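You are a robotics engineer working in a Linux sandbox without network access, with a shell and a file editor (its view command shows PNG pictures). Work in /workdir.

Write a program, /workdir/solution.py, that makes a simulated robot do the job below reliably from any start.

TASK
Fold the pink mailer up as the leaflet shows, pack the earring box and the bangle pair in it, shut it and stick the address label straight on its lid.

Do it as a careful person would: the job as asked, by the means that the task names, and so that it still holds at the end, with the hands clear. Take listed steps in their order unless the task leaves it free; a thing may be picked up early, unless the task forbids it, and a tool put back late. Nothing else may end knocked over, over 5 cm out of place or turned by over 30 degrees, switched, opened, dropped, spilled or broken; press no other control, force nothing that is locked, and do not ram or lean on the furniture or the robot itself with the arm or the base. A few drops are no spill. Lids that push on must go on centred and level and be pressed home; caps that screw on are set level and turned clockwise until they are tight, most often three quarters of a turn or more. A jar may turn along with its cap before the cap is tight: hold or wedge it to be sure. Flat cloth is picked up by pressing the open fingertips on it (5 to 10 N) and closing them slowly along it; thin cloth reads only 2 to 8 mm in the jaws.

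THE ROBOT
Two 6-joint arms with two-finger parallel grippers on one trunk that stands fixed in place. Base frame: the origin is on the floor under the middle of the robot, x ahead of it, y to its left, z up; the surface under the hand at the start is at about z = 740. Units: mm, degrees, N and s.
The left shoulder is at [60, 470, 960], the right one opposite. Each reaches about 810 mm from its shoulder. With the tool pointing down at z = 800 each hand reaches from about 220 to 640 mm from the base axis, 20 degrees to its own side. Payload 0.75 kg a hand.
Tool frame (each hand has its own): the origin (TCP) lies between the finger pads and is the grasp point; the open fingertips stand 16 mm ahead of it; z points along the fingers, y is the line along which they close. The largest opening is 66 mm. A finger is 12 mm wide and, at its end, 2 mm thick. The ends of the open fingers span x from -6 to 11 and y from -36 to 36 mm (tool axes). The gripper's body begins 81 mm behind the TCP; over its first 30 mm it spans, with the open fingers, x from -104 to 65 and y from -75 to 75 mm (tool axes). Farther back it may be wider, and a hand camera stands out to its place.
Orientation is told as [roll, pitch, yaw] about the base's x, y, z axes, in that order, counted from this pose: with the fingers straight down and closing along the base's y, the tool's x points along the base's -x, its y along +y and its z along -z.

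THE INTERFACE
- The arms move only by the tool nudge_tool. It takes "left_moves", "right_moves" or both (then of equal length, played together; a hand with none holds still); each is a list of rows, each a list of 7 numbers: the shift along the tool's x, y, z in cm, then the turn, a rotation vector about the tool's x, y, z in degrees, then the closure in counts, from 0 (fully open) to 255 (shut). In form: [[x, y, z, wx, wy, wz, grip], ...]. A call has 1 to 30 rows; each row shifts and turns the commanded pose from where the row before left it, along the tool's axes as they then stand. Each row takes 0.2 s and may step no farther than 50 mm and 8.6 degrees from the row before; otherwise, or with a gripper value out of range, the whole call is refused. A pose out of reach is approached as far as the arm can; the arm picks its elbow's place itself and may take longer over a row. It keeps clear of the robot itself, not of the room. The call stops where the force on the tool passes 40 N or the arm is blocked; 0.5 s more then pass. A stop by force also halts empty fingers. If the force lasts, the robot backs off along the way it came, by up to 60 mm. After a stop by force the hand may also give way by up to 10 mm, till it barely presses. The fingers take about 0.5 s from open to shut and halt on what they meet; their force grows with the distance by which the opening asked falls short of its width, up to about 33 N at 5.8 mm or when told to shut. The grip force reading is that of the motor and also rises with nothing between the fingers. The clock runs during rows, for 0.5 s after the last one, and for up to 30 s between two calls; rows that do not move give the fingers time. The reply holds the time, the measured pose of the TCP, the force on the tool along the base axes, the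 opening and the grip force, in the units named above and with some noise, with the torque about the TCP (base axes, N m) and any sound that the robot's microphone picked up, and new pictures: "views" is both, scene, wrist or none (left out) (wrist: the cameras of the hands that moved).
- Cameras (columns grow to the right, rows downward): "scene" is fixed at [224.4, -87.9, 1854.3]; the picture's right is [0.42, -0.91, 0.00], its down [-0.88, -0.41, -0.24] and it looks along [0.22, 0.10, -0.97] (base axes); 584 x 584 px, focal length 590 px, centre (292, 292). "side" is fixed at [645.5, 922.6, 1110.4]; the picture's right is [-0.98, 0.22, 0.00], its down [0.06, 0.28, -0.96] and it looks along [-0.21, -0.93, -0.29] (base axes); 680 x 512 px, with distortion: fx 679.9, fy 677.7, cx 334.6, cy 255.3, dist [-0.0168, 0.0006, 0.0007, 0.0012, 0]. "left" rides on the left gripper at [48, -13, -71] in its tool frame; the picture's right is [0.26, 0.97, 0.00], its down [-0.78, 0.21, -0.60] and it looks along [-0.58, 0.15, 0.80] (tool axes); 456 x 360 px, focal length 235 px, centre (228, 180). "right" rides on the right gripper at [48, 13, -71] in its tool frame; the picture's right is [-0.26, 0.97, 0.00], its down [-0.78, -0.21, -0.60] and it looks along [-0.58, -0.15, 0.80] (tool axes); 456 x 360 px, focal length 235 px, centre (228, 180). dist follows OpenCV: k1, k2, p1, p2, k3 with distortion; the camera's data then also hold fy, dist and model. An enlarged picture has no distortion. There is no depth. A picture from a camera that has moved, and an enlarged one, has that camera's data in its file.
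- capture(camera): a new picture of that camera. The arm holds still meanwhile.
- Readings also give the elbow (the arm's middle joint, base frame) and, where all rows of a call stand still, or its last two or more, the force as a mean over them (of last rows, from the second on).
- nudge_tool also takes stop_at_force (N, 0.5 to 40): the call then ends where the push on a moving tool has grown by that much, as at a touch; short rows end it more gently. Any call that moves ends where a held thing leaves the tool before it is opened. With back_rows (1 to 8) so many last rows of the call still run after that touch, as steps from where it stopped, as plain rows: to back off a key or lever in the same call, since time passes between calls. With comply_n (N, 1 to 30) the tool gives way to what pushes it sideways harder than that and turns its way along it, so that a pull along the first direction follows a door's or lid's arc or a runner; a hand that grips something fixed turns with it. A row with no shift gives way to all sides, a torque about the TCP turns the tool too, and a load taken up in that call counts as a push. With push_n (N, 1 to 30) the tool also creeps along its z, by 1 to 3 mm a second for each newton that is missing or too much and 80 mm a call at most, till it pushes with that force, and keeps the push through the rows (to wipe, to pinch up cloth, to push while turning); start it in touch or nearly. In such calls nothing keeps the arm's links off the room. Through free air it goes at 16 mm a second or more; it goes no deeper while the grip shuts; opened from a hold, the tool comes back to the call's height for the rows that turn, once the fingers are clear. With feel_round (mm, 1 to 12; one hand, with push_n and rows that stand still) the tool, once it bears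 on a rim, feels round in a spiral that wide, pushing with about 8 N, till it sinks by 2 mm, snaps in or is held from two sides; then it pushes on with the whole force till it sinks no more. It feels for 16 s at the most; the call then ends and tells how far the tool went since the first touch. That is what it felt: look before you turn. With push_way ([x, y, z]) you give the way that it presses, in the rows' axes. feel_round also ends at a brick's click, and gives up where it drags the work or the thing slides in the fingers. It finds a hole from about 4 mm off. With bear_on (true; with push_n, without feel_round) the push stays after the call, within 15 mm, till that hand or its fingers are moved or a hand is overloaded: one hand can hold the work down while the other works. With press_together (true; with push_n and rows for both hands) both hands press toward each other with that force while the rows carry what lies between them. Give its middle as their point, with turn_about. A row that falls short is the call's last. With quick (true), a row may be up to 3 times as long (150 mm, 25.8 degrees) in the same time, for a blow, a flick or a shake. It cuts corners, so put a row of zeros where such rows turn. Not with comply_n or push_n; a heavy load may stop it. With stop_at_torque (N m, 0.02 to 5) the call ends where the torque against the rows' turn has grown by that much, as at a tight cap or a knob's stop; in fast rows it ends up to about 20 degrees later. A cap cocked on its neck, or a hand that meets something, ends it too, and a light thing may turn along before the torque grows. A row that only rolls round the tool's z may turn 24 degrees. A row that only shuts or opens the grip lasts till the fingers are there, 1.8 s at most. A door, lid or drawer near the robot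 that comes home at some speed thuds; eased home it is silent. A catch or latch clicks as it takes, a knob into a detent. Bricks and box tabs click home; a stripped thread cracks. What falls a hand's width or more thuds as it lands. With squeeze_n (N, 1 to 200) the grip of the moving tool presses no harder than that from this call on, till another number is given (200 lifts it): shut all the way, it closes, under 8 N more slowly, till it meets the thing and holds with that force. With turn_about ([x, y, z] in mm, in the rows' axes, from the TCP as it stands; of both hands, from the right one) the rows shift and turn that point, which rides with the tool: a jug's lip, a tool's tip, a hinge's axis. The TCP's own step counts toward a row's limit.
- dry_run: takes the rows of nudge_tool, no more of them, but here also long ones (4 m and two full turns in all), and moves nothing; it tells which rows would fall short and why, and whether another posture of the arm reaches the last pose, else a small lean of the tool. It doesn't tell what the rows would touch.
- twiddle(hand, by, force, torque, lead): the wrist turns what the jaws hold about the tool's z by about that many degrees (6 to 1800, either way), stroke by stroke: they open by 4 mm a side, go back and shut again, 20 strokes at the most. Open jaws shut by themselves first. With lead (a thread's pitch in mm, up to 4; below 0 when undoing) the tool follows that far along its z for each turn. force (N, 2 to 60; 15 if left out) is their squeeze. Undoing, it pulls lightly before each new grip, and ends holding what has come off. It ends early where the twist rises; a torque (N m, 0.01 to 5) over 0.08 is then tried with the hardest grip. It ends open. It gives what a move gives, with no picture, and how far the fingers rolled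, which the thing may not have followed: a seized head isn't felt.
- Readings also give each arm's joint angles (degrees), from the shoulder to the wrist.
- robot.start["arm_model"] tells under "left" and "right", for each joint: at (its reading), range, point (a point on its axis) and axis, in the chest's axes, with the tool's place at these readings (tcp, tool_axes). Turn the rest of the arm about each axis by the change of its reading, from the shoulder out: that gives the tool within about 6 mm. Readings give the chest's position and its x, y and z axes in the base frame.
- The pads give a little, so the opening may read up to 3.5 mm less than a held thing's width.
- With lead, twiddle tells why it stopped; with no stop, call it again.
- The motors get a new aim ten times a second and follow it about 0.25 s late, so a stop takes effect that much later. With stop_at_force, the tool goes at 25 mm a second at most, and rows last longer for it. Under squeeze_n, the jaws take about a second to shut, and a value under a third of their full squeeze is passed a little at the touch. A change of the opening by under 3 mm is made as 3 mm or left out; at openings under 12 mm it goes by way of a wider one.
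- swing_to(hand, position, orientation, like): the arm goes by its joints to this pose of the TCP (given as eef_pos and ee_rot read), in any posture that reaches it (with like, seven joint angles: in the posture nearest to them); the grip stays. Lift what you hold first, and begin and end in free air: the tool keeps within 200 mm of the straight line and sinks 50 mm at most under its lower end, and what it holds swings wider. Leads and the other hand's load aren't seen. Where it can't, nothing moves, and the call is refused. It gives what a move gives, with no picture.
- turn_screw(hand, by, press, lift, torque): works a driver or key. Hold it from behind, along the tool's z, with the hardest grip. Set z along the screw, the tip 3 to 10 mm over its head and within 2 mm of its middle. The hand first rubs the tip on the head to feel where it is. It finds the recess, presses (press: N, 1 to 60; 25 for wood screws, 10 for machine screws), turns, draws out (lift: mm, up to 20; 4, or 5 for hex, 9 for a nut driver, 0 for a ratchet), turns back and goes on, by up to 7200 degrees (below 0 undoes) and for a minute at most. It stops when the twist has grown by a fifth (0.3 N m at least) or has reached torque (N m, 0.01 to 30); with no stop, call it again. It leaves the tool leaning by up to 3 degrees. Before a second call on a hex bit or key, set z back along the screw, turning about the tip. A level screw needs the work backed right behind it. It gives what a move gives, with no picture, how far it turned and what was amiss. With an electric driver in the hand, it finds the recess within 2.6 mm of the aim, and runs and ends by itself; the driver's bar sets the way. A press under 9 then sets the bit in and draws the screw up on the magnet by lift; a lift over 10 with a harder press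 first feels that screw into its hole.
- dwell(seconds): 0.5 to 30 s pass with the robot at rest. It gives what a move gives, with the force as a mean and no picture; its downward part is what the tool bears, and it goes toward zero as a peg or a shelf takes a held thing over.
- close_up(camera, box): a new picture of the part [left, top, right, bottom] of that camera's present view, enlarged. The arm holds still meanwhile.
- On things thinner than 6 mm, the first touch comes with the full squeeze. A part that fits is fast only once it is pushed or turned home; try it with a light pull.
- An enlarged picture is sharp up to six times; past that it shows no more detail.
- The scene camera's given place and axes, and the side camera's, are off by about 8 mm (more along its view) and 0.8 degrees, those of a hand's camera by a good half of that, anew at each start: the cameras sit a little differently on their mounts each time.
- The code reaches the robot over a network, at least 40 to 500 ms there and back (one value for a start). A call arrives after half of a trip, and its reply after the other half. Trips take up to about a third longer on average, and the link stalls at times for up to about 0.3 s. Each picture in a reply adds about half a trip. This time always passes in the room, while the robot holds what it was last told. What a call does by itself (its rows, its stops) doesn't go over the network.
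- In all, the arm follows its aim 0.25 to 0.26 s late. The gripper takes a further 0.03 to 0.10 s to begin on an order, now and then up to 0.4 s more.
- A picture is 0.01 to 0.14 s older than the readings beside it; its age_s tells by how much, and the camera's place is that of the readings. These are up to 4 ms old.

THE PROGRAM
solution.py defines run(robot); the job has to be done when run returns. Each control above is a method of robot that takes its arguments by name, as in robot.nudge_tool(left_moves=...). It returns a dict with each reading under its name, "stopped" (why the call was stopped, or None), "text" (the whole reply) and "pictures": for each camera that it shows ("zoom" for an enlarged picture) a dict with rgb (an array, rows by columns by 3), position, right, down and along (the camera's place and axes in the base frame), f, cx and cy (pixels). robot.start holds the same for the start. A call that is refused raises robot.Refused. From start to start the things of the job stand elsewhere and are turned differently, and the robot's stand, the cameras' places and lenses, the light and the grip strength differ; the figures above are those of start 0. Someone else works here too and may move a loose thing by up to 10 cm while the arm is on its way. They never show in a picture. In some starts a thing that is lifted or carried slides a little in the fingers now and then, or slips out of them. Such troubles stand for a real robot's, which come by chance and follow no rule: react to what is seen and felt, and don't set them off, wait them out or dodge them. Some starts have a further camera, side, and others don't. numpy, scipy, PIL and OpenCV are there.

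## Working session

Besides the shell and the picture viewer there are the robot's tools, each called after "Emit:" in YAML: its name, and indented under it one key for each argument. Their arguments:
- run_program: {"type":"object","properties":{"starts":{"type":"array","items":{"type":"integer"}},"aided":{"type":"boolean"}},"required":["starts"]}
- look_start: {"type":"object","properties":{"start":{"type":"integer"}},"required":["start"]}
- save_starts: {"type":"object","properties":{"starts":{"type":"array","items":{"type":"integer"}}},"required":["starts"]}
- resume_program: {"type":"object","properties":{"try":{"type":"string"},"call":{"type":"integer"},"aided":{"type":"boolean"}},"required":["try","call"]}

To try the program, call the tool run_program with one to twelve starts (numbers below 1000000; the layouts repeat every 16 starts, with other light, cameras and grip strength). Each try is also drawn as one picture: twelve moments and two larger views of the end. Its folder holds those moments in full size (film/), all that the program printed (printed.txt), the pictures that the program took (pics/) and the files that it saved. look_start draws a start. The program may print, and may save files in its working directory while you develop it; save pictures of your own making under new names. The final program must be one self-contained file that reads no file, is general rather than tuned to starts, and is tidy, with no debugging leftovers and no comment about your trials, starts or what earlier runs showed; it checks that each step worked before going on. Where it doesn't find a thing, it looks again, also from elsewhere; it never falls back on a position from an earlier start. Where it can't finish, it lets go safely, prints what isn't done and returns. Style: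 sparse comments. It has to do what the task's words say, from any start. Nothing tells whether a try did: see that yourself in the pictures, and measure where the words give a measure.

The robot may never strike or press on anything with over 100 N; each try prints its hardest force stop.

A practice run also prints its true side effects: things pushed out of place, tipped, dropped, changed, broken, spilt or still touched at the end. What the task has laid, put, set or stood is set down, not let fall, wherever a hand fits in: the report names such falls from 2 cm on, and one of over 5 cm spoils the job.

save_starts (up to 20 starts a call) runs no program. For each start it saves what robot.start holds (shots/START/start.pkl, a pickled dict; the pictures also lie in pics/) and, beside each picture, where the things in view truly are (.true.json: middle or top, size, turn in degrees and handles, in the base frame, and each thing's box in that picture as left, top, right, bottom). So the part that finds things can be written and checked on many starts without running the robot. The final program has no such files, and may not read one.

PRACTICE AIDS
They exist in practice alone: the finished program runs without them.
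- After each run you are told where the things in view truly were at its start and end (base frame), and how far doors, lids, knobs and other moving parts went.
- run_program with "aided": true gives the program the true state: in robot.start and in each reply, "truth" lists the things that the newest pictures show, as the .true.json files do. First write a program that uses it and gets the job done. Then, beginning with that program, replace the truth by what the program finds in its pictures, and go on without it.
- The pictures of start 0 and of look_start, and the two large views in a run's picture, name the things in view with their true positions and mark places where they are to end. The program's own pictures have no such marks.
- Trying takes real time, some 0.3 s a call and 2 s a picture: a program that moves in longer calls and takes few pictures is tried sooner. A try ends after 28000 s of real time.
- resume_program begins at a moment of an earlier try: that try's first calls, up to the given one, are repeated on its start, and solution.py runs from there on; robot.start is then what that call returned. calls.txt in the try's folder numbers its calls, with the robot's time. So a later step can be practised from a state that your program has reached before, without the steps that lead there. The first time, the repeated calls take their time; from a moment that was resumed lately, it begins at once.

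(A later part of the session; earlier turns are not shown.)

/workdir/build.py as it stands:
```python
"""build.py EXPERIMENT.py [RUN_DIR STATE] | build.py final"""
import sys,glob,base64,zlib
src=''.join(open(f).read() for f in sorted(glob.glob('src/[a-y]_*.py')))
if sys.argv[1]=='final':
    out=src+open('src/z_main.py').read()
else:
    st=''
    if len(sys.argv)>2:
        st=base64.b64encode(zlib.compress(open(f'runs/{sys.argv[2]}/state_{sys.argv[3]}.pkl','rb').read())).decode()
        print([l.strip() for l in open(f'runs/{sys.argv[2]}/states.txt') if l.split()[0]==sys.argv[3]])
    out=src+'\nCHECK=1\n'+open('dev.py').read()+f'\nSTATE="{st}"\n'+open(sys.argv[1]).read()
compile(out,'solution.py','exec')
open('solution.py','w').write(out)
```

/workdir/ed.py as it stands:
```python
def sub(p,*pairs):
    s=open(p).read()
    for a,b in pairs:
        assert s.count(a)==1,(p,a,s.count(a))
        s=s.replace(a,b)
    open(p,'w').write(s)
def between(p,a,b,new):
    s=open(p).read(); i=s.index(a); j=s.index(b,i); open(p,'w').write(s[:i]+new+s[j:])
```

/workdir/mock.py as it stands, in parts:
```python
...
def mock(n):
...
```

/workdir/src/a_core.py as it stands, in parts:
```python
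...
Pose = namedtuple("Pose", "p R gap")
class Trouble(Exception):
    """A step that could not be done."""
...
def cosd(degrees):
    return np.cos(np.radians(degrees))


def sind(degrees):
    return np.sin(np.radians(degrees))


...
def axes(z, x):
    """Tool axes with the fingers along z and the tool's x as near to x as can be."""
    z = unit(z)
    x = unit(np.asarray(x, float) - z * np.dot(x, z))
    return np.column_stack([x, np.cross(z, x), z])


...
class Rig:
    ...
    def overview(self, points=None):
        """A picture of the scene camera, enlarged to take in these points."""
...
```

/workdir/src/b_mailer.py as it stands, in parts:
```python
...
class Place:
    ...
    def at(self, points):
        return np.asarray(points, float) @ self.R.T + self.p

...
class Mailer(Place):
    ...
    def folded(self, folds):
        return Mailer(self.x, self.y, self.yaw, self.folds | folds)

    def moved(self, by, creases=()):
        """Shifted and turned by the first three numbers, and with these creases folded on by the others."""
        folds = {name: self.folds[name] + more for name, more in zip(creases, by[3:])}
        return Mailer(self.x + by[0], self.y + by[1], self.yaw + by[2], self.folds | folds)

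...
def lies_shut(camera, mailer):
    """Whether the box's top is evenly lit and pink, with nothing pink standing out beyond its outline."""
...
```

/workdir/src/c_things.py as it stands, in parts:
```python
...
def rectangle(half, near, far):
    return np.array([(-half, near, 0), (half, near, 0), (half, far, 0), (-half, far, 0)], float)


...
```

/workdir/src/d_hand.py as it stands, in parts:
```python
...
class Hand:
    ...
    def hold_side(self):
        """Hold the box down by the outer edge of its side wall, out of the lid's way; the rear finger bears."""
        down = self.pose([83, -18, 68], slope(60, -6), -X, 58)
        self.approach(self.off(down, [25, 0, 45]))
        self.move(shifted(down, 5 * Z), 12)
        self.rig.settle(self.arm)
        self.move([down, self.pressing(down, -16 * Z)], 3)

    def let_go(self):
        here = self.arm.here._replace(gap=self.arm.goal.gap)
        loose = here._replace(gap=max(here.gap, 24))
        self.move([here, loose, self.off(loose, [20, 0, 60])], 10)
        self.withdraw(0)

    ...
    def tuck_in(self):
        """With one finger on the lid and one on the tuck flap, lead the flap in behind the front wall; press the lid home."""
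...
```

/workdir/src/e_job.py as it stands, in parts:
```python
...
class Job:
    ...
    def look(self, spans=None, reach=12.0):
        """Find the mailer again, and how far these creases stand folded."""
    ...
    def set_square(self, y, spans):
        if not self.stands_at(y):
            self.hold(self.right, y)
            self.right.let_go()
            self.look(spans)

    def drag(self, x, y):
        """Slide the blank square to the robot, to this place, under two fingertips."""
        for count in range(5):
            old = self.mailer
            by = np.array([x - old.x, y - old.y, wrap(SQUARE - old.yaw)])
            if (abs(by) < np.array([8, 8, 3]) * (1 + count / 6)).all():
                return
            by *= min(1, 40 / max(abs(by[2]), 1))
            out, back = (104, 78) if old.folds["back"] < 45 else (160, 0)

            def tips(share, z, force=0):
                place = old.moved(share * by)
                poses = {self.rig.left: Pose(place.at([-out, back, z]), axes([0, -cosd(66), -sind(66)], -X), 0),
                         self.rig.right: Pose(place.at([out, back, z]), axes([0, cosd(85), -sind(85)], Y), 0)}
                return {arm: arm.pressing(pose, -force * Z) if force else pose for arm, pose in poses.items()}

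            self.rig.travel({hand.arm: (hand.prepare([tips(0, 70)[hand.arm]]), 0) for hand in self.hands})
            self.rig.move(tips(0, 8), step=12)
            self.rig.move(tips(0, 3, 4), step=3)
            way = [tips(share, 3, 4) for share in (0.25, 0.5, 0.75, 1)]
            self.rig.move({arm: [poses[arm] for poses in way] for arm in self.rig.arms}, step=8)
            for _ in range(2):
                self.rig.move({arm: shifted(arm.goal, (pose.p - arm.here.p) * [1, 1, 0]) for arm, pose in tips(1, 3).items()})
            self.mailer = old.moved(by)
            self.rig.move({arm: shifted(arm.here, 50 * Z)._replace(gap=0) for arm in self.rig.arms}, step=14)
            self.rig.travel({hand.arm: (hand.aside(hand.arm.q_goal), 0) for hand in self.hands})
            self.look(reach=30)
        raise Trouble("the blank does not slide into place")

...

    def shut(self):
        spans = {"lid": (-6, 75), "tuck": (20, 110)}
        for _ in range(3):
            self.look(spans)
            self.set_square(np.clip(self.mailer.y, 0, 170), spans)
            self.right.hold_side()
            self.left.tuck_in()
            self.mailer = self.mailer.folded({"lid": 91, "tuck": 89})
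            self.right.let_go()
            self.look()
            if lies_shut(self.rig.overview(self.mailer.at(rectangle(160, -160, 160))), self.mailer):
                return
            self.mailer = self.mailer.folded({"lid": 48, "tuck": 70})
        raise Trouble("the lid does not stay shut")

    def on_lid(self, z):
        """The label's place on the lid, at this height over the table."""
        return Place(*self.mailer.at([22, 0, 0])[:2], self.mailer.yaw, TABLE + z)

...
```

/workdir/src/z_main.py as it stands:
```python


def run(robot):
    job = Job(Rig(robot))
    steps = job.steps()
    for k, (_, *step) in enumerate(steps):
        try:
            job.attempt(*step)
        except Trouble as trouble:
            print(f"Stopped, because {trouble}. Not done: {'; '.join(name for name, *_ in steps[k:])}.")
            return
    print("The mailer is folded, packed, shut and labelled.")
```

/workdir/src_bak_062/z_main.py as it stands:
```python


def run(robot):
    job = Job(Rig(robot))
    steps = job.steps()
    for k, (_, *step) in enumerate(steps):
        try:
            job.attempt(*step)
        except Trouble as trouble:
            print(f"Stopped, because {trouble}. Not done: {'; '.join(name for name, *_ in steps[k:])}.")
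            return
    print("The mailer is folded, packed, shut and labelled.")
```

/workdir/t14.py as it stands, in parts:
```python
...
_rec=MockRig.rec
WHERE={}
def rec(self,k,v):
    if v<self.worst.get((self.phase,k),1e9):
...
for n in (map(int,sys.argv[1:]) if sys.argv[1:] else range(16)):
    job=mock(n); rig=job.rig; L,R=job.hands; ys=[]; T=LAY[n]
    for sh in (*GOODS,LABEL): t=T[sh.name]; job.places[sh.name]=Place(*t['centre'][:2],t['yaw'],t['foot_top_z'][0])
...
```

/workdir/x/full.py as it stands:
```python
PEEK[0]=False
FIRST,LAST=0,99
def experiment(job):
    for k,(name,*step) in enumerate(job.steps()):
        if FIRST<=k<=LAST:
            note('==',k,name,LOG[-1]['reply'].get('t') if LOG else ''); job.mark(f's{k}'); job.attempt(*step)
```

```bash
cd /workdir && python3 - <<'E'
from ed import *
sub('src/e_job.py',
('''            out, back = (104, 78) if old.folds["back"] < 45 else (160, 0)

            def tips(share, z, force=0):
                place = old.moved(share * by)
                poses = {self.rig.left: Pose(place.at([-out, back, z]), axes([0, -cosd(66), -sind(66)], -X), 0),
                         self.rig.right: Pose(place.at([out, back, z]), axes([0, cosd(85), -sind(85)], Y), 0)}
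''','''
            def spot(side):
                if old.folds["back"] > 45:
                    return [160 * side, 0]
                farthest = max(place.at([104 * side, 0, 0])[0] for place in (old, old.moved(by)))
                return [104 * side, np.clip(385 - farthest, -35, 78)]

            def tips(share, z, force=0):
                place = old.moved(share * by)
                poses = {self.rig.left: Pose(place.at([*spot(-1), z]), axes([0, -cosd(66), -sind(66)], -X), 0),
                         self.rig.right: Pose(place.at([*spot(1), z]), axes([0, cosd(85), -sind(85)], Y), 0)}
'''))
between('src/e_job.py','    def shut(self):','    def on_lid','''    def stays_shut(self):
        if self.mailer.folds["lid"] > 80:
            self.look()
            if lies_shut(self.rig.overview(self.mailer.at(rectangle(160, -160, 160))), self.mailer):
                return True
            self.mailer = self.mailer.folded({"lid": 48, "tuck": 70})
        return False

    def shut(self):
        spans = {"lid": (-6, 75), "tuck": (20, 110)}
        if not self.stays_shut():
            self.look(spans)
            self.set_square(np.clip(self.mailer.y, 0, 170), spans)
            self.right.hold_side()
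            self.left.tuck_in()
            self.mailer = self.mailer.folded({"lid": 91, "tuck": 89})
            self.right.let_go()
            if not self.stays_shut():
                raise Trouble("the lid does not stay shut")

''')
sub('t14.py',("    job=mock(n);","    job=mock(n); job.mailer=job.mailer.moved([DX,0,0]);"),("WHERE={}","WHERE={}\nimport os; DX=float(os.environ.get('DX',0))"))
E
(DX=14 python3 t14.py 0 1 2 3 4 5 6 7 > m1.txt & DX=14 python3 t14.py 8 9 10 11 12 13 14 15 > m2.txt; wait); cat m1.txt m2.txt | cut -c1-200
```

```text
0 [-20. -20. -20.  70.  70.  70. 102.] t=873 sw=12 [378.0, -346.0, 815.0] -68.0
    s2 right feeder 12 ['raise_wall:self.drag(x, self.lane(x, -20, 242, 234))', 'drag:self.rig.move({arm: shifted(arm.goal, (pose.p - arm.here.p) * [1, 1, 0]) for arm, pose in ']
1 [-20.  -8.  -8.  84.  84.  84. 124.] t=861 sw=14 [396.0, -325.0, 815.0] -67.0
    s2 right feeder 12 ['raise_wall:self.drag(x, self.lane(x, -20, 242, 234))', 'drag:self.rig.move({arm: [poses[arm] for poses in way] for arm in self.rig.arms}, step=8)']
2 [-20. -18. -18.  73.  73.  73. 105.] t=872 sw=12 [389.0, -361.0, 815.0] -53.0
    s2 right feeder 12 ['raise_wall:self.drag(x, self.lane(x, -20, 242, 234))', 'drag:self.rig.move({arm: shifted(arm.goal, (pose.p - arm.here.p) * [1, 1, 0]) for arm, pose in ']
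    s5 lid 11 ['pack:self.put(shape)', 'put:hand.move(route[1:], 12)']
3 [-20. -20. -20.  47.  47.  47.  80.] t=864 sw=12 [447.0, -332.0, 815.0] -85.0
4 [-69. -66. -66.  29.  -6.  -6.  61.] t=888 sw=10 [310.0, -379.0, 815.0] -73.0
    s1 right feeder 11 ['raise_wall:self.drag(x, self.lane(x, -20, 242, 234))', 'drag:self.rig.move({arm: [poses[arm] for poses in way] for arm in self.rig.arms}, step=8)']
    s2 right label 12 ['raise_wall:self.drag(x, self.lane(x, -20, 242, 234))', 'drag:self.rig.move({arm: [poses[arm] for poses in way] for arm in self.rig.arms}, step=8)']
5 [ 17.  17.  17.  80.  80.  80. 133.] t=873 sw=15 [336.0, -276.0, 815.0] -105.0
    s1 right feeder 11 ['raise_wall:self.drag(x, self.lane(x, -20, 242, 234))', 'drag:self.rig.move({arm: [poses[arm] for poses in way] for arm in self.rig.arms}, step=8)']
    s1 right label 10 ['raise_wall:self.drag(x, self.lane(x, -20, 242, 234))', 'drag:self.rig.move({arm: [poses[arm] for poses in way] for arm in self.rig.arms}, step=8)']
    s2 right label 10 ['raise_wall:self.drag(x, self.lane(x, -20, 242, 234))', 'drag:self.rig.move({arm: shifted(arm.goal, (pose.p - arm.here.p) * [1, 1, 0]) for arm, pose in ']
    s10 plate right 3 ['lay_label:feeder = self.take_label()', 'take_label:hand.move(shifted(pinching(place, 0), place.R @ [0, -30, 30]), 3)']
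6 [-42. -47. -47.  37.  25.  25.  69.] t=884 sw=10 [345.0, -370.0, 815.0] -74.0
    s2 right feeder 12 ['raise_wall:self.drag(x, self.lane(x, -20, 242, 234))', 'drag:self.rig.move({arm: shifted(arm.goal, (pose.p - arm.here.p) * [1, 1, 0]) for arm, pose in ']
    s2 right label 11 ['raise_wall:self.drag(x, self.lane(x, -20, 242, 234))', 'drag:self.rig.move({arm: [poses[arm] for poses in way] for arm in self.rig.arms}, step=8)']
7 [-59. -57. -57.  39.  13.  13.  71.] t=891 sw=10 [379.0, -374.0, 815.0] -70.0
    s2 right feeder 12 ['raise_wall:self.drag(x, self.lane(x, -20, 242, 234))', 'drag:self.rig.move({arm: [poses[arm] for poses in way] for arm in self.rig.arms}, step=8)']
    s2 right label 11 ['raise_wall:self.drag(x, self.lane(x, -20, 242, 234))', 'drag:self.rig.move({arm: [poses[arm] for poses in way] for arm in self.rig.arms}, step=8)']
8 [-20. -20. -20.  64.  64.  64.  96.] t=865 sw=12 [365.0, -367.0, 815.0] -56.0
    s1 right feeder 11 ['raise_wall:self.drag(x, self.lane(x, -20, 242, 234))', 'drag:self.rig.move(tips(0, 3, 4), step=3)']
    s2 right feeder 12 ['raise_wall:self.drag(x, self.lane(x, -20, 242, 234))', 'drag:self.rig.move({arm: shifted(arm.goal, (pose.p - arm.here.p) * [1, 1, 0]) for arm, pose in ']
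9 [-20. -20. -20.  62.  62.  62.  94.] t=870 sw=13 [372.0, -315.0, 815.0] -104.0
    s1 right feeder 11 ['raise_wall:self.drag(x, self.lane(x, -20, 242, 234))', 'drag:self.rig.move({arm: [poses[arm] for poses in way] for arm in self.rig.arms}, step=8)']
    s2 right feeder 12 ['raise_wall:self.drag(x, self.lane(x, -20, 242, 234))', 'drag:self.rig.move({arm: shifted(arm.goal, (pose.p - arm.here.p) * [1, 1, 0]) for arm, pose in ']
    s2 right label 11 ['raise_wall:self.drag(x, self.lane(x, -20, 242, 234))', 'drag:self.rig.move({arm: shifted(arm.goal, (pose.p - arm.here.p) * [1, 1, 0]) for arm, pose in ']
10 [-20. -20. -20.  20.  20.  20.  48.] t=866 sw=14 [402.0, -362.0, 815.0] -100.0
11 [ 10.  26.  26.  80.  80.  80. 149.] t=871 sw=14 [362.0, -293.0, 815.0] -72.0
    s2 right feeder 11 ['raise_wall:self.drag(x, self.lane(x, -20, 242, 234))', 'drag:self.rig.move({arm: [poses[arm] for poses in way] for arm in self.rig.arms}, step=8)']
    s2 right label 10 ['raise_wall:self.drag(x, self.lane(x, -20, 242, 234))', 'drag:self.rig.move({arm: [poses[arm] for poses in way] for arm in self.rig.arms}, step=8)']
12 [-42. -42. -42.  20.  20.  20.  20.] t=868 sw=12 [332.0, -434.0, 815.0] -100.0
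13 [-20. -20. -20.  63.  63.  63.  95.] t=869 sw=12 [345.0, -315.0, 815.0] -96.0
    s1 right feeder 11 ['raise_wall:self.drag(x, self.lane(x, -20, 242, 234))', 'drag:self.rig.move({arm: [poses[arm] for poses in way] for arm in self.rig.arms}, step=8)']
    s2 right feeder 12 ['raise_wall:self.drag(x, self.lane(x, -20, 242, 234))', 'drag:self.rig.move({arm: shifted(arm.goal, (pose.p - arm.here.p) * [1, 1, 0]) for arm, pose in ']
    s2 right label 11 ['raise_wall:self.drag(x, self.lane(x, -20, 242, 234))', 'drag:self.rig.move({arm: shifted(arm.goal, (pose.p - arm.here.p) * [1, 1, 0]) for arm, pose in ']
14 [-20.  39.  39.  80.  80.  80. 155.] t=879 sw=15 [398.0, -256.0, 815.0] -89.0
    s1 right feeder 11 ['raise_wall:self.drag(x, self.lane(x, -20, 242, 234))', 'drag:self.rig.move({arm: shifted(arm.goal, (pose.p - arm.here.p) * [1, 1, 0]) for arm, pose in ']
    s1 right label 10 ['raise_wall:self.drag(x, self.lane(x, -20, 242, 234))', 'drag:self.rig.move({arm: shifted(arm.goal, (pose.p - arm.here.p) * [1, 1, 0]) for arm, pose in ']
    s2 right label 10 ['raise_wall:self.drag(x, self.lane(x, -20, 242, 234))', 'drag:self.rig.move({arm: [poses[arm] for poses in way] for arm in self.rig.arms}, step=8)']
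15 [ -82. -135.  -80.   -3.  -38.  -38.   10.] t=922 sw=12 [429.0, -462.0, 815.0] -115.0
```

```bash
cd /workdir && python3 build.py x/full.py
```

```text
(no output)
```

Emit:
run_program:
  starts: [2,15,4,11,24,26,33,22]
  aided: true

```text
start 2: the program ran to its end; ended at 1038 s after 461 calls; force stops 0; side effects: none; picture: runs/063_start2/film.png
truly, at the start (base frame, mm): pink mailer middle [357.0, 43.0, 741.0], turned -62.0 degrees; earring box middle [422.0, 333.0, 760.0], turned 138.0 degrees; pink mailer inside top [361.0, 45.0, 743.0], turned -62.0 degrees; bangle pair middle [500.0, 403.0, 761.0], turned 132.0 degrees; address label middle [389.0, -361.0, 815.0], turned -53.0 degrees; order board middle [463.0, 369.0, 745.0], turned 132.0 degrees; pink mailer left lid wing middle [458.0, 204.0, 741.0], turned to 0.0 degrees (shut 90.0, open 0.0); pink mailer front wall middle [285.0, 4.0, 741.0], turned to 0.0 degrees (shut 90.0, open 0.0); pink mailer right front ear middle [334.0, -86.0, 741.0], turned to -0.0 degrees (shut 90.0, open 0.0); pink mailer left back ear middle [381.0, 172.0, 741.0], turned to 0.0 degrees (shut 90.0, open 0.0); pink mailer right outer wall middle [412.0, -58.0, 741.0], turned to -0.0 degrees (shut 90.0, open 0.0); pink mailer left front ear middle [237.0, 95.0, 741.0], turned to -0.0 degrees (shut 90.0, open 0.0); pink mailer right wall top middle [428.0, -89.0, 741.0], turned to -0.0 degrees (shut 90.0, open 0.0); pink mailer left inner wall middle [271.0, 205.0, 741.0], turned to -0.0 degrees (shut 90.0, open 0.0); pink mailer tuck flap middle [571.0, 157.0, 741.0], turned to -0.0 degrees (shut 90.0, open 0.0); pink mailer left wall top middle [287.0, 175.0, 741.0], turned to -0.0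 degrees (shut 90.0, open 0.0)
truly, at the end (base frame, mm): pink mailer middle [354.0, 109.0, 741.0], turned -89.0 degrees; earring box middle [364.0, 69.0, 752.0], turned 4.0 degrees; pink mailer inside top [358.0, 109.0, 743.0], turned -89.0 degrees; bangle pair middle [361.0, 139.0, 753.0], turned 89.0 degrees; address label middle [356.0, 87.0, 804.0], turned -88.0 degrees; order board middle [463.0, 369.0, 745.0], turned 132.0 degrees; pink mailer left wall top middle [353.0, 189.0, 805.0], turned to 83.8 degrees (shut 90.0, open 0.0); pink mailer left outer wall middle [353.0, 192.0, 773.0], turned to 89.6 degrees (shut 90.0, open 0.0); pink mailer left front ear middle [323.0, 188.0, 772.0], turned to 89.5 degrees (shut 90.0, open 0.0); pink mailer left inner wall middle [353.0, 185.0, 775.0], turned to 95.5 degrees (shut 90.0, open 0.0); pink mailer left back ear middle [381.0, 189.0, 771.0], turned to 89.5 degrees (shut 90.0, open 0.0); pink mailer left lid wing middle [354.0, 180.0, 779.0], turned to 92.6 degrees (shut 90.0, open 0.0); pink mailer right wall top middle [356.0, 29.0, 805.0], turned to 81.1 degrees (shut 90.0, open 0.0); pink mailer lid middle [355.0, 109.0, 802.0], turned to 91.5 degrees (shut 90.0, open 0.0); pink mailer front wall middle [302.0, 108.0, 773.0], turned to 89.3 degrees (shut 90.0, open 0.0); pink mailer tuck flap middle [305.0, 108.0, 772.0], turned to 88.1 degrees (shut 90.0, open 0.0)
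truly, parts that move: pink mailer left lid wing turns from 90 (shut) to 0 (open) degrees: 0 at the start, -14 to 172 on the way, 92.6 at the end; pink mailer front wall turns from 90 (shut) to 0 (open) degrees: 0 at the start, 0 to 148.2 on the way, 89.3 at the end; pink mailer right front ear turns from 90 (shut) to 0 (open) degrees: -0 at the start, -35.9 to 164 on the way, 89.6 at the end; pink mailer left back ear turns from 90 (shut) to 0 (open) degrees: 0 at the start, -38.2 to 165.2 on the way, 89.5 at the end; pink mailer right outer wall turns from 90 (shut) to 0 (open) degrees: -0 at the start, -8.7 to 90.5 on the way, 89.6 at the end; pink mailer left front ear turns from 90 (shut) to 0 (open) degrees: -0 at the start, -43.3 to 160.1 on the way, 89.5 at the end; pink mailer right wall top turns from 90 (shut) to 0 (open) degrees: -0 at the start, -10 to 98.1 on the way, 81.1 at the end; pink mailer left inner wall turns from 90 (shut) to 0 (open) degrees: -0 at the start, -9 to 100.5 on the way, 95.5 at the end

start 15: the program ran to its end; ended at 1157 s after 509 calls; force stops 0; side effects: none; picture: runs/063_start15/film.png
truly, at the start (base frame, mm): pink mailer middle [382.0, -136.0, 741.0], turned -109.0 degrees; earring box middle [479.0, 177.0, 760.0], turned -115.0 degrees; pink mailer inside top [386.0, -137.0, 743.0], turned -109.0 degrees; bangle pair middle [388.0, 230.0, 761.0], turned -121.0 degrees; address label middle [429.0, -462.0, 815.0], turned -115.0 degrees; pink mailer right back ear middle [427.0, -259.0, 741.0], turned to 0.0 degrees (shut 90.0, open 0.0); pink mailer right outer wall middle [345.0, -245.0, 741.0], turned to -0.0 degrees (shut 90.0, open 0.0); pink mailer right lid wing middle [507.0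, -278.0, 741.0], turned to 0.0 degrees (shut 90.0, open 0.0); pink mailer right wall top middle [334.0, -278.0, 741.0], turned to -0.0 degrees (shut 90.0, open 0.0); pink mailer back wall middle [461.0, -162.0, 741.0], turned to -0.0 degrees (shut 90.0, open 0.0); pink mailer right inner wall middle [323.0, -310.0, 741.0], turned to -0.0 degrees (shut 90.0, open 0.0); pink mailer lid middle [538.0, -188.0, 741.0], turned to -0.0 degrees (shut 90.0, open 0.0); pink mailer left front ear middle [338.0, -12.0, 741.0], turned to -0.0 degrees (shut 90.0, open 0.0); pink mailer right front ear middle [272.0, -207.0, 741.0], turned to -0.0 degrees (shut 90.0, open 0.0); pink mailer left inner wall middle [441.0, 39.0, 741.0], turned to -0.0 degrees (shut 90.0, open 0.0); order board middle [431.0, 205.0, 745.0], turned -121.0 degrees
truly, at the end (base frame, mm): pink mailer middle [377.0, 17.0, 741.0], turned -90.0 degrees; earring box middle [383.0, -21.0, 752.0], turned -87.0 degrees; pink mailer inside top [381.0, 17.0, 743.0], turned -90.0 degrees; bangle pair middle [382.0, 51.0, 753.0], turned -122.0 degrees; address label middle [376.0, -7.0, 804.0], turned -90.0 degrees; order board middle [432.0, 206.0, 745.0], turned -120.0 degrees; pink mailer left wall top middle [376.0, 97.0, 805.0], turned to 81.3 degrees (shut 90.0, open 0.0); pink mailer left front ear middle [347.0, 97.0, 772.0], turned to 89.5 degrees (shut 90.0, open 0.0); pink mailer left outer wall middle [376.0, 100.0, 773.0], turned to 89.6 degrees (shut 90.0, open 0.0); pink mailer left inner wall middle [376.0, 93.0, 775.0], turned to 97.9 degrees (shut 90.0, open 0.0); pink mailer left lid wing middle [378.0, 87.0, 779.0], turned to 93.4 degrees (shut 90.0, open 0.0); pink mailer left back ear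 middle [404.0, 97.0, 771.0], turned to 89.5 degrees (shut 90.0, open 0.0); pink mailer right wall top middle [377.0, -63.0, 805.0], turned to 81.0 degrees (shut 90.0, open 0.0)
truly, parts that move: pink mailer right back ear turns from 90 (shut) to 0 (open) degrees: 0 at the start, -22.5 to 167.9 on the way, 89.7 at the end; pink mailer right outer wall turns from 90 (shut) to 0 (open) degrees: -0 at the start, -5.1 to 90.6 on the way, 89.6 at the end; pink mailer right lid wing turns from 90 (shut) to 0 (open) degrees: 0 at the start, -1.2 to 172 on the way, 93.3 at the end; pink mailer right wall top turns from 90 (shut) to 0 (open) degrees: -0 at the start, -7.4 to 99.4 on the way, 81 at the end; pink mailer back wall turns from 90 (shut) to 0 (open) degrees: -0 at the start, -0 to 145.8 on the way, 91.1 at the end; pink mailer right inner wall turns from 90 (shut) to 0 (open) degrees: -0 at the start, -9.5 to 108.7 on the way, 98.3 at the end; pink mailer lid turns from 90 (shut) to 0 (open) degrees: -0 at the start, -2.4 to 91.5 on the way, 91.5 at the end; pink mailer left front ear turns from 90 (shut) to 0 (open) degrees: -0 at the start, -43.9 to 162.5 on the way, 89.5 at the end

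start 4: the program ran to its end; ended at 1081 s after 463 calls; force stops 0; side effects: none; picture: runs/063_start4/film.png
truly, at the start (base frame, mm): pink mailer middle [250.0, -43.0, 741.0], turned -66.0 degrees; earring box middle [342.0, 339.0, 760.0], turned 7.0 degrees; pink mailer inside top [254.0, -41.0, 743.0], turned -66.0 degrees; bangle pair middle [344.0, 234.0, 761.0], turned 1.0 degrees; address label middle [310.0, -379.0, 815.0], turned -73.0 degrees; pink mailer right back ear middle [367.0, -103.0, 741.0], turned to 0.0 degrees (shut 90.0, open 0.0); pink mailer right outer wall middle [297.0, -148.0, 741.0], turned to -0.0 degrees (shut 90.0, open 0.0); pink mailer right wall top middle [312.0, -180.0, 741.0], turned to -0.0 degrees (shut 90.0, open 0.0); pink mailer right inner wall middle [326.0, -211.0, 741.0], turned to -0.0 degrees (shut 90.0, open 0.0); pink mailer back wall middle [326.0, -9.0, 741.0], turned to -0.0 degrees (shut 90.0, open 0.0); pink mailer right lid wing middle [439.0, -62.0, 741.0], turned to 0.0 degrees (shut 90.0, open 0.0); pink mailer right front ear middle [218.0, -170.0, 741.0], turned to -0.0 degrees (shut 90.0, open 0.0); pink mailer lid middle [400.0, 24.0, 741.0], turned to -0.0 degrees (shut 90.0, open 0.0); pink mailer front wall middle [175.0, -77.0, 741.0], turned to 0.0 degrees (shut 90.0, open 0.0); pink mailer left back ear middle [283.0, 84.0, 741.0], turned to 0.0 degrees (shut 90.0, open 0.0); pink mailer left outer wall middle [203.0, 62.0, 741.0], turned to -0.0 degrees (shut 90.0, open 0.0)
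truly, at the end (base frame, mm): pink mailer middle [355.0, 73.0, 741.0], turned -88.0 degrees; earring box middle [367.0, 35.0, 752.0], turned -85.0 degrees; pink mailer inside top [359.0, 73.0, 743.0], turned -88.0 degrees; bangle pair middle [361.0, 106.0, 753.0], turned -28.0 degrees; address label middle [355.0, 55.0, 804.0], turned -87.0 degrees; order board middle [343.0, 284.0, 745.0], turned 1.0 degrees; pink mailer left wall top middle [353.0, 153.0, 805.0], turned to 84.4 degrees (shut 90.0, open 0.0); pink mailer left outer wall middle [353.0, 157.0, 773.0], turned to 89.6 degrees (shut 90.0, open 0.0); pink mailer left inner wall middle [353.0, 149.0, 775.0], turned to 94.9 degrees (shut 90.0, open 0.0); pink mailer left lid wing middle [355.0, 144.0, 779.0], turned to 93.0 degrees (shut 90.0, open 0.0); pink mailer left back ear middle [381.0, 154.0, 771.0], turned to 89.5 degrees (shut 90.0, open 0.0); pink mailer lid middle [356.0, 73.0, 802.0], turned to 91.5 degrees (shut 90.0, open 0.0); pink mailer front wall middle [304.0, 71.0, 773.0], turned to 89.3 degrees (shut 90.0, open 0.0); pink mailer tuck flap middle [307.0, 71.0, 772.0], turned to 88.1 degrees (shut 90.0, open 0.0); pink mailer right wall top middle [358.0, -7.0, 805.0], turned to 85.9 degrees (shut 90.0, open 0.0); pink mailer back wall middle [406.0, 75.0, 773.0], turned to 91.1 degrees (shut 90.0, open 0.0)
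truly, parts that move: pink mailer right back ear turns from 90 (shut) to 0 (open) degrees: 0 at the start, -28 to 165.8 on the way, 90 at the end; pink mailer right outer wall turns from 90 (shut) to 0 (open) degrees: -0 at the start, -9 to 90.4 on the way, 89.6 at the end; pink mailer right wall top turns from 90 (shut) to 0 (open) degrees: -0 at the start, -13.9 to 98.2 on the way, 85.9 at the end; pink mailer right inner wall turns from 90 (shut) to 0 (open) degrees: -0 at the start, -8.2 to 109.1 on the way, 93.4 at the end; pink mailer back wall turns from 90 (shut) to 0 (open) degrees: -0 at the start, -0 to 146.2 on the way, 91.1 at the end; pink mailer right lid wing turns from 90 (shut) to 0 (open) degrees: 0 at the start, 0 to 170.9 on the way, 92.5 at the end; pink mailer right front ear turns from 90 (shut) to 0 (open) degrees: -0 at the start, -35.3 to 166.1 on the way, 89.8 at the end; pink mailer lid turns from 90 (shut) to 0 (open) degrees: -0 at the start, -0.8 to 91.5 on the way, 91.5 at the end

start 11: the program ran to its end; ended at 1250 s after 491 calls; force stops 0; side effects: none; picture: runs/063_start11/film.png
truly, at the start (base frame, mm): pink mailer middle [358.0, 52.0, 741.0], turned -80.0 degrees; earring box middle [325.0, 413.0, 760.0], turned 73.0 degrees; pink mailer inside top [362.0, 52.0, 743.0], turned -80.0 degrees; bangle pair middle [422.0, 371.0, 761.0], turned 67.0 degrees; address label middle [362.0, -293.0, 815.0], turned -72.0 degrees; pink mailer right front ear middle [296.0, -64.0, 741.0], turned to -0.0 degrees (shut 90.0, open 0.0); pink mailer front wall middle [276.0, 37.0, 741.0], turned to 0.0 degrees (shut 90.0, open 0.0); pink mailer right outer wall middle [378.0, -62.0, 741.0], turned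 to -0.0 degrees (shut 90.0, open 0.0); pink mailer right wall top middle [385.0, -96.0, 741.0], turned to -0.0 degrees (shut 90.0, open 0.0); pink mailer right inner wall middle [391.0, -129.0, 741.0], turned to -0.0 degrees (shut 90.0, open 0.0); pink mailer left front ear middle [259.0, 138.0, 741.0], turned to -0.0 degrees (shut 90.0, open 0.0); pink mailer right back ear middle [456.0, -35.0, 741.0], turned to 0.0 degrees (shut 90.0, open 0.0); pink mailer back wall middle [440.0, 66.0, 741.0], turned to -0.0 degrees (shut 90.0, open 0.0); pink mailer left outer wall middle [337.0, 165.0, 741.0], turned to -0.0 degrees (shut 90.0, open 0.0); pink mailer left wall top middle [331.0, 199.0, 741.0], turned to -0.0 degrees (shut 90.0, open 0.0); pink mailer left back ear middle [420.0, 167.0, 741.0], turned to 0.0 degrees (shut 90.0, open 0.0)
truly, at the end (base frame, mm): pink mailer middle [359.0, 156.0, 741.0], turned -90.0 degrees; earring box middle [370.0, 117.0, 752.0], turned 4.0 degrees; pink mailer inside top [363.0, 156.0, 743.0], turned -90.0 degrees; bangle pair middle [363.0, 187.0, 753.0], turned 35.0 degrees; address label middle [358.0, 135.0, 804.0], turned -89.0 degrees; order board middle [376.0, 391.0, 745.0], turned 67.0 degrees; pink mailer left wall top middle [359.0, 236.0, 805.0], turned to 82.3 degrees (shut 90.0, open 0.0); pink mailer left outer wall middle [359.0, 240.0, 773.0], turned to 89.6 degrees (shut 90.0, open 0.0); pink mailer left front ear middle [329.0, 236.0, 772.0], turned to 89.5 degrees (shut 90.0, open 0.0); pink mailer left inner wall middle [359.0, 232.0, 775.0], turned to 97.0 degrees (shut 90.0, open 0.0); pink mailer left back ear middle [387.0, 236.0, 771.0], turned to 89.5 degrees (shut 90.0, open 0.0); pink mailer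 left lid wing middle [360.0, 226.0, 779.0], turned to 94.4 degrees (shut 90.0, open 0.0); pink mailer right wall top middle [360.0, 76.0, 805.0], turned to 83.1 degrees (shut 90.0, open 0.0); pink mailer lid middle [360.0, 156.0, 802.0], turned to 91.5 degrees (shut 90.0, open 0.0); pink mailer front wall middle [307.0, 156.0, 773.0], turned to 89.3 degrees (shut 90.0, open 0.0); pink mailer tuck flap middle [311.0, 156.0, 772.0], turned to 88.1 degrees (shut 90.0, open 0.0)
truly, parts that move: pink mailer right front ear turns from 90 (shut) to 0 (open) degrees: -0 at the start, -36.3 to 164.9 on the way, 89.5 at the end; pink mailer front wall turns from 90 (shut) to 0 (open) degrees: 0 at the start, -0.3 to 148.2 on the way, 89.3 at the end; pink mailer right outer wall turns from 90 (shut) to 0 (open) degrees: -0 at the start, -12.5 to 90.6 on the way, 89.6 at the end; pink mailer right wall top turns from 90 (shut) to 0 (open) degrees: -0 at the start, -2.3 to 98.9 on the way, 83.1 at the end; pink mailer right inner wall turns from 90 (shut) to 0 (open) degrees: -0 at the start, -7 to 108.4 on the way, 96.2 at the end; pink mailer left front ear turns from 90 (shut) to 0 (open) degrees: -0 at the start, -44.6 to 163.7 on the way, 89.5 at the end; pink mailer right back ear turns from 90 (shut) to 0 (open) degrees: 0 at the start, -29.9 to 172 on the way, 89.5 at the end; pink mailer back wall turns from 90 (shut) to 0 (open) degrees: -0 at the start, -0 to 146.7 on the way, 91.1 at the end

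start 24: the program ran to its end; ended at 1279 s after 484 calls; force stops 1, the hardest at 40 N; side effects: none; picture: runs/063_start24/film.png
truly, at the start (base frame, mm): pink mailer middle [308.0, -62.0, 741.0], turned -73.0 degrees; earring box middle [494.0, 299.0, 760.0], turned -101.0 degrees; pink mailer inside top [312.0, -60.0, 743.0], turned -73.0 degrees; bangle pair middle [394.0, 329.0, 761.0], turned -107.0 degrees; address label middle [365.0, -367.0, 815.0], turned -55.0 degrees; pink mailer left inner wall middle [255.0, 114.0, 741.0], turned to -0.0 degrees (shut 90.0, open 0.0); pink mailer left wall top middle [265.0, 82.0, 741.0], turned to -0.0 degrees (shut 90.0, open 0.0); pink mailer left back ear middle [357.0, 60.0, 741.0], turned to 0.0 degrees (shut 90.0, open 0.0); pink mailer right outer wall middle [341.0, -172.0, 741.0], turned to -0.0 degrees (shut 90.0, open 0.0); pink mailer left outer wall middle [275.0, 48.0, 741.0], turned to -0.0 degrees (shut 90.0, open 0.0); pink mailer right back ear middle [416.0, -136.0, 741.0], turned to 0.0 degrees (shut 90.0, open 0.0); pink mailer back wall middle [388.0, -38.0, 741.0], turned to -0.0 degrees (shut 90.0, open 0.0); pink mailer right wall top middle [351.0, -205.0, 741.0], turned to -0.0 degrees (shut 90.0, open 0.0); pink mailer left lid wing middle [438.0, 77.0, 741.0], turned to 0.0 degrees (shut 90.0, open 0.0); pink mailer right front ear middle [259.0, -183.0, 741.0], turned to -0.0 degrees (shut 90.0, open 0.0); pink mailer front wall middle [229.0, -85.0, 741.0], turned to 0.0 degrees (shut 90.0, open 0.0)
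truly, at the end (base frame, mm): pink mailer middle [361.0, 103.0, 741.0], turned -89.0 degrees; earring box middle [376.0, 67.0, 752.0], turned 95.0 degrees; pink mailer inside top [365.0, 103.0, 743.0], turned -89.0 degrees; bangle pair middle [368.0, 133.0, 753.0], turned -121.0 degrees; address label middle [364.0, 80.0, 804.0], turned -89.0 degrees; order board middle [442.0, 315.0, 745.0], turned -107.0 degrees; pink mailer left wall top middle [360.0, 184.0, 805.0], turned to 81.5 degrees (shut 90.0, open 0.0); pink mailer left outer wall middle [360.0, 187.0, 773.0], turned to 89.6 degrees (shut 90.0, open 0.0); pink mailer left front ear middle [331.0, 183.0, 772.0], turned to 89.5 degrees (shut 90.0, open 0.0); pink mailer left inner wall middle [360.0, 180.0, 775.0], turned to 97.8 degrees (shut 90.0, open 0.0); pink mailer left back ear middle [388.0, 184.0, 771.0], turned to 89.5 degrees (shut 90.0, open 0.0); pink mailer left lid wing middle [362.0, 174.0, 779.0], turned to 94.1 degrees (shut 90.0, open 0.0); pink mailer lid middle [362.0, 103.0, 802.0], turned to 91.5 degrees (shut 90.0, open 0.0); pink mailer right wall top middle [362.0, 23.0, 805.0], turned to 83.1 degrees (shut 90.0, open 0.0); pink mailer front wall middle [309.0, 103.0, 773.0], turned to 89.3 degrees (shut 90.0, open 0.0); pink mailer tuck flap middle [312.0, 103.0, 772.0], turned to 88.1 degrees (shut 90.0, open 0.0)
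truly, parts that move: pink mailer left inner wall turns from 90 (shut) to 0 (open) degrees: -0 at the start, -9.7 to 108.8 on the way, 97.8 at the end; pink mailer left wall top turns from 90 (shut) to 0 (open) degrees: -0 at the start, -9.1 to 97.9 on the way, 81.5 at the end; pink mailer left back ear turns from 90 (shut) to 0 (open) degrees: 0 at the start, -39.5 to 168.5 on the way, 89.5 at the end; pink mailer right outer wall turns from 90 (shut) to 0 (open) degrees: -0 at the start, -5.9 to 90.6 on the way, 89.6 at the end; pink mailer left outer wall turns from 90 (shut) to 0 (open) degrees: -0 at the start, -0.1 to 90.4 on the way, 89.6 at the end; pink mailer right back ear turns from 90 (shut) to 0 (open) degrees: 0 at the start, -30.7 to 165.5 on the way, 89.7 at the end; pink mailer back wall turns from 90 (shut) to 0 (open) degrees: -0 at the start, -0.1 to 146.9 on the way, 91.1 at the end; pink mailer right wall top turns from 90 (shut) to 0 (open) degrees: -0 at the start, -14.6 to 99.5 on the way, 83.1 at the end

start 26: the program ran to its end; ended at 1077 s after 447 calls; force stops 0; side effects: none; picture: runs/063_start26/film.png
truly, at the start (base frame, mm): pink mailer middle [293.0, 7.0, 741.0], turned -88.0 degrees; earring box middle [357.0, 300.0, 760.0], turned 118.0 degrees; pink mailer inside top [297.0, 7.0, 743.0], turned -88.0 degrees; bangle pair middle [454.0, 339.0, 761.0], turned 112.0 degrees; address label middle [402.0, -362.0, 815.0], turned -100.0 degrees; pink mailer right back ear middle [378.0, -92.0, 741.0], turned to 0.0 degrees (shut 90.0, open 0.0); pink mailer right outer wall middle [297.0, -108.0, 741.0], turned to -0.0 degrees (shut 90.0, open 0.0); order board middle [408.0, 320.0, 745.0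], turned 112.0 degrees; pink mailer right wall top middle [299.0, -142.0, 741.0], turned to -0.0 degrees (shut 90.0, open 0.0); pink mailer back wall middle [376.0, 10.0, 741.0], turned to -0.0 degrees (shut 90.0, open 0.0); pink mailer right inner wall middle [300.0, -176.0, 741.0], turned to -0.0 degrees (shut 90.0, open 0.0); pink mailer right lid wing middle [461.0, -82.0, 741.0], turned to 0.0 degrees (shut 90.0, open 0.0); pink mailer left lid wing middle [454.0, 108.0, 741.0], turned to 0.0 degrees (shut 90.0, open 0.0); pink mailer left back ear middle [371.0, 113.0, 741.0], turned to 0.0 degrees (shut 90.0, open 0.0); pink mailer right front ear middle [215.0, -98.0, 741.0], turned to -0.0 degrees (shut 90.0, open 0.0); pink mailer left inner wall middle [286.0, 191.0, 741.0], turned to -0.0 degrees (shut 90.0, open 0.0)
truly, at the end (base frame, mm): pink mailer middle [366.0, 55.0, 741.0], turned -90.0 degrees; earring box middle [379.0, 19.0, 752.0], turned 96.0 degrees; pink mailer inside top [370.0, 55.0, 743.0], turned -90.0 degrees; bangle pair middle [372.0, 88.0, 753.0], turned 82.0 degrees; address label middle [368.0, 27.0, 804.0], turned -88.0 degrees; order board middle [409.0, 319.0, 745.0], turned 112.0 degrees; pink mailer left wall top middle [365.0, 135.0, 805.0], turned to 81.7 degrees (shut 90.0, open 0.0); pink mailer left front ear middle [336.0, 135.0, 772.0], turned to 89.5 degrees (shut 90.0, open 0.0); pink mailer left outer wall middle [365.0, 138.0, 773.0], turned to 89.6 degrees (shut 90.0, open 0.0); pink mailer left inner wall middle [365.0, 131.0, 775.0], turned to 97.6 degrees (shut 90.0, open 0.0); pink mailer left lid wing middle [367.0, 125.0, 779.0], turned to 93.8 degrees (shut 90.0, open 0.0); pink mailer left back ear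 middle [394.0, 135.0, 771.0], turned to 89.5 degrees (shut 90.0, open 0.0); pink mailer right wall top middle [366.0, -26.0, 805.0], turned to 81.6 degrees (shut 90.0, open 0.0); pink mailer lid middle [366.0, 55.0, 802.0], turned to 91.5 degrees (shut 90.0, open 0.0); pink mailer front wall middle [314.0, 54.0, 773.0], turned to 89.3 degrees (shut 90.0, open 0.0); pink mailer tuck flap middle [317.0, 54.0, 772.0], turned to 88.1 degrees (shut 90.0, open 0.0)
truly, parts that move: pink mailer right back ear turns from 90 (shut) to 0 (open) degrees: 0 at the start, -23.2 to 167.2 on the way, 89.5 at the end; pink mailer right outer wall turns from 90 (shut) to 0 (open) degrees: -0 at the start, -7 to 90.6 on the way, 89.6 at the end; pink mailer right wall top turns from 90 (shut) to 0 (open) degrees: -0 at the start, -10.2 to 99.4 on the way, 81.6 at the end; pink mailer back wall turns from 90 (shut) to 0 (open) degrees: -0 at the start, -0 to 146.3 on the way, 91.1 at the end; pink mailer right inner wall turns from 90 (shut) to 0 (open) degrees: -0 at the start, -10 to 109 on the way, 97.7 at the end; pink mailer right lid wing turns from 90 (shut) to 0 (open) degrees: 0 at the start, -1 to 170.3 on the way, 91.9 at the end; pink mailer left lid wing turns from 90 (shut) to 0 (open) degrees: 0 at the start, -9.1 to 171.4 on the way, 93.8 at the end; pink mailer left back ear turns from 90 (shut) to 0 (open) degrees: 0 at the start, -40.7 to 168.2 on the way, 89.5 at the end

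start 33: the program ran to its end; ended at 1177 s after 448 calls; force stops 0; side effects: none; picture: runs/063_start33/film.png
truly, at the start (base frame, mm): pink mailer middle [290.0, 32.0, 741.0], turned -78.0 degrees; earring box middle [358.0, 451.0, 760.0], turned -30.0 degrees; pink mailer inside top [294.0, 33.0, 743.0], turned -78.0 degrees; bangle pair middle [297.0, 365.0, 761.0], turned -36.0 degrees; address label middle [396.0, -325.0, 815.0], turned -67.0 degrees; pink mailer right back ear middle [392.0, -51.0, 741.0], turned to 0.0 degrees (shut 90.0, open 0.0); pink mailer right outer wall middle [315.0, -81.0, 741.0], turned to -0.0 degrees (shut 90.0, open 0.0); pink mailer back wall middle [371.0, 50.0, 741.0], turned to -0.0 degrees (shut 90.0, open 0.0); order board middle [326.0, 406.0, 745.0], turned -36.0 degrees; pink mailer right wall top middle [322.0, -115.0, 741.0], turned to -0.0 degrees (shut 90.0, open 0.0); pink mailer right inner wall middle [330.0, -148.0, 741.0], turned to -0.0 degrees (shut 90.0, open 0.0); pink mailer right lid wing middle [471.0, -26.0, 741.0], turned to 0.0 degrees (shut 90.0, open 0.0); pink mailer right front ear middle [232.0, -86.0, 741.0], turned to -0.0 degrees (shut 90.0, open 0.0); pink mailer lid middle [451.0, 67.0, 741.0], turned to -0.0 degrees (shut 90.0, open 0.0); pink mailer front wall middle [209.0, 14.0, 741.0], turned to 0.0 degrees (shut 90.0, open 0.0); pink mailer left back ear middle [348.0, 149.0, 741.0], turned to 0.0 degrees (shut 90.0, open 0.0)
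truly, at the end (base frame, mm): pink mailer middle [367.0, 131.0, 741.0], turned -90.0 degrees; earring box middle [381.0, 92.0, 752.0], turned -85.0 degrees; pink mailer inside top [371.0, 131.0, 743.0], turned -90.0 degrees; bangle pair middle [376.0, 161.0, 753.0], turned -93.0 degrees; address label middle [370.0, 108.0, 804.0], turned -91.0 degrees; order board middle [326.0, 406.0, 745.0], turned -36.0 degrees; pink mailer left wall top middle [367.0, 212.0, 805.0], turned to 82.8 degrees (shut 90.0, open 0.0); pink mailer left outer wall middle [367.0, 215.0, 773.0], turned to 89.6 degrees (shut 90.0, open 0.0); pink mailer left front ear middle [338.0, 212.0, 772.0], turned to 89.5 degrees (shut 90.0, open 0.0); pink mailer left inner wall middle [367.0, 208.0, 775.0], turned to 96.5 degrees (shut 90.0, open 0.0); pink mailer left lid wing middle [369.0, 202.0, 779.0], turned to 93.0 degrees (shut 90.0, open 0.0); pink mailer left back ear middle [395.0, 212.0, 771.0], turned to 89.5 degrees (shut 90.0, open 0.0); pink mailer right wall top middle [367.0, 51.0, 805.0], turned to 82.1 degrees (shut 90.0, open 0.0); pink mailer lid middle [368.0, 131.0, 802.0], turned to 91.5 degrees (shut 90.0, open 0.0); pink mailer front wall middle [315.0, 131.0, 773.0], turned to 89.3 degrees (shut 90.0, open 0.0); pink mailer tuck flap middle [318.0, 131.0, 772.0], turned to 88.1 degrees (shut 90.0, open 0.0)
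truly, parts that move: pink mailer right back ear turns from 90 (shut) to 0 (open) degrees: 0 at the start, -29.1 to 169.7 on the way, 89.5 at the end; pink mailer right outer wall turns from 90 (shut) to 0 (open) degrees: -0 at the start, -3.7 to 90.6 on the way, 89.6 at the end; pink mailer back wall turns from 90 (shut) to 0 (open) degrees: -0 at the start, -0 to 146.5 on the way, 91.1 at the end; pink mailer right wall top turns from 90 (shut) to 0 (open) degrees: -0 at the start, -13.9 to 98.9 on the way, 82.1 at the end; pink mailer right inner wall turns from 90 (shut) to 0 (open) degrees: -0 at the start, -10.2 to 102.8 on the way, 97.2 at the end; pink mailer right lid wing turns from 90 (shut) to 0 (open) degrees: 0 at the start, 0 to 171.3 on the way, 94.2 at the end; pink mailer right front ear turns from 90 (shut) to 0 (open) degrees: -0 at the start, -33.1 to 164.8 on the way, 89.5 at the end; pink mailer lid turns from 90 (shut) to 0 (open) degrees: -0 at the start, -1.7 to 91.5 on the way, 91.5 at the end

start 22: the program ran to its end; ended at 911 s after 424 calls; force stops 0; side effects: none; picture: runs/063_start22/film.png
truly, at the start (base frame, mm): pink mailer middle [260.0, -39.0, 741.0], turned -106.0 degrees; earring box middle [307.0, 321.0, 760.0], turned 67.0 degrees; pink mailer inside top [264.0, -40.0, 743.0], turned -106.0 degrees; bangle pair middle [399.0, 270.0, 761.0], turned 61.0 degrees; address label middle [345.0, -370.0, 815.0], turned -74.0 degrees; pink mailer left inner wall middle [309.0, 138.0, 741.0], turned to -0.0 degrees (shut 90.0, open 0.0); pink mailer left wall top middle [300.0, 106.0, 741.0], turned to -0.0 degrees (shut 90.0, open 0.0); pink mailer left outer wall middle [291.0, 72.0, 741.0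], turned to -0.0 degrees (shut 90.0, open 0.0); pink mailer left back ear middle [366.0, 38.0, 741.0], turned to 0.0 degrees (shut 90.0, open 0.0); pink mailer left front ear middle [209.0, 82.0, 741.0], turned to -0.0 degrees (shut 90.0, open 0.0); order board middle [355.0, 294.0, 745.0], turned 61.0 degrees; pink mailer left lid wing middle [444.0, 9.0, 741.0], turned to 0.0 degrees (shut 90.0, open 0.0); pink mailer back wall middle [340.0, -61.0, 741.0], turned to -0.0 degrees (shut 90.0, open 0.0); pink mailer right outer wall middle [229.0, -149.0, 741.0], turned to -0.0 degrees (shut 90.0, open 0.0); pink mailer right back ear middle [311.0, -159.0, 741.0], turned to 0.0 degrees (shut 90.0, open 0.0); pink mailer front wall middle [180.0, -16.0, 741.0], turned to 0.0 degrees (shut 90.0, open 0.0)
truly, at the end (base frame, mm): pink mailer middle [362.0, 75.0, 741.0], turned -89.0 degrees; earring box middle [372.0, 36.0, 752.0], turned 5.0 degrees; pink mailer inside top [366.0, 75.0, 743.0], turned -89.0 degrees; bangle pair middle [366.0, 105.0, 753.0], turned 81.0 degrees; address label middle [345.0, -370.0, 815.0], turned -74.0 degrees; pink mailer right lid wing middle [392.0, 4.0, 855.0], turned to 92.7 degrees (shut 90.0, open 0.0); pink mailer tuck flap middle [415.0, 75.0, 932.0], turned to 0.0 degrees (shut 90.0, open 0.0); pink mailer right wall top middle [363.0, -6.0, 805.0], turned to 81.8 degrees (shut 90.0, open 0.0); label feeder middle [391.0, -356.0, 777.0], turned -74.0 degrees; pink mailer right outer wall middle [363.0, -9.0, 773.0], turned to 89.6 degrees (shut 90.0, open 0.0); pink mailer right back ear middle [392.0, -5.0, 772.0], turned to 89.5 degrees (shut 90.0, open 0.0); pink mailer right inner wall middle [363.0, -2.0, 775.0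], turned to 97.5 degrees (shut 90.0, open 0.0); pink mailer lid middle [414.0, 75.0, 854.0], turned to -0.4 degrees (shut 90.0, open 0.0); pink mailer right front ear middle [334.0, -6.0, 772.0], turned to 89.5 degrees (shut 90.0, open 0.0); pink mailer left lid wing middle [413.0, 170.0, 854.0], turned to 0.3 degrees (shut 90.0, open 0.0); pink mailer back wall middle [414.0, 75.0, 773.0], turned to 89.9 degrees (shut 90.0, open 0.0)
truly, parts that move: pink mailer left inner wall turns from 90 (shut) to 0 (open) degrees: -0 at the start, -6.8 to 108.7 on the way, 97.1 at the end; pink mailer left wall top turns from 90 (shut) to 0 (open) degrees: -0 at the start, -5.5 to 98.2 on the way, 82.2 at the end; pink mailer left outer wall turns from 90 (shut) to 0 (open) degrees: -0 at the start, -0.2 to 90.6 on the way, 89.6 at the end; pink mailer left back ear turns from 90 (shut) to 0 (open) degrees: 0 at the start, -39.9 to 166.1 on the way, 89.5 at the end; pink mailer left front ear turns from 90 (shut) to 0 (open) degrees: -0 at the start, -43.2 to 166.4 on the way, 89.5 at the end; pink mailer left lid wing turns from 90 (shut) to 0 (open) degrees: 0 at the start, 0 to 4.5 on the way, 0.3 at the end; pink mailer back wall turns from 90 (shut) to 0 (open) degrees: -0 at the start, -0 to 146.7 on the way, 89.9 at the end; pink mailer right outer wall turns from 90 (shut) to 0 (open) degrees: -0 at the start, -4.7 to 89.7 on the way, 89.6 at the end
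 LOG else ''); job.mark(f's{k}'); job.attempt(*step)
                                                                                   ~~~~~~~~~~~^^^^^^^
  File "solution.py", line 1327, in attempt
    return step(*arguments)
  File "solution.py", line 1667, in fold_left_wing
    self.fold("tuck", self.left.crease_tuck, 35, 58, spans)
    ~~~~~~~~~^^^^^^^^^^^^^^^^^^^^^^^^^^^^^^^^^^^^^^^^^^^^^^
  File "solution.py", line 1483, in fold
    move()
    ~~~~^^
  File "solution.py", line 1198, in crease_tuck
    raise Trouble("the tuck flap was missed")
<run_path>.Trouble: the tuck flap was missed
```

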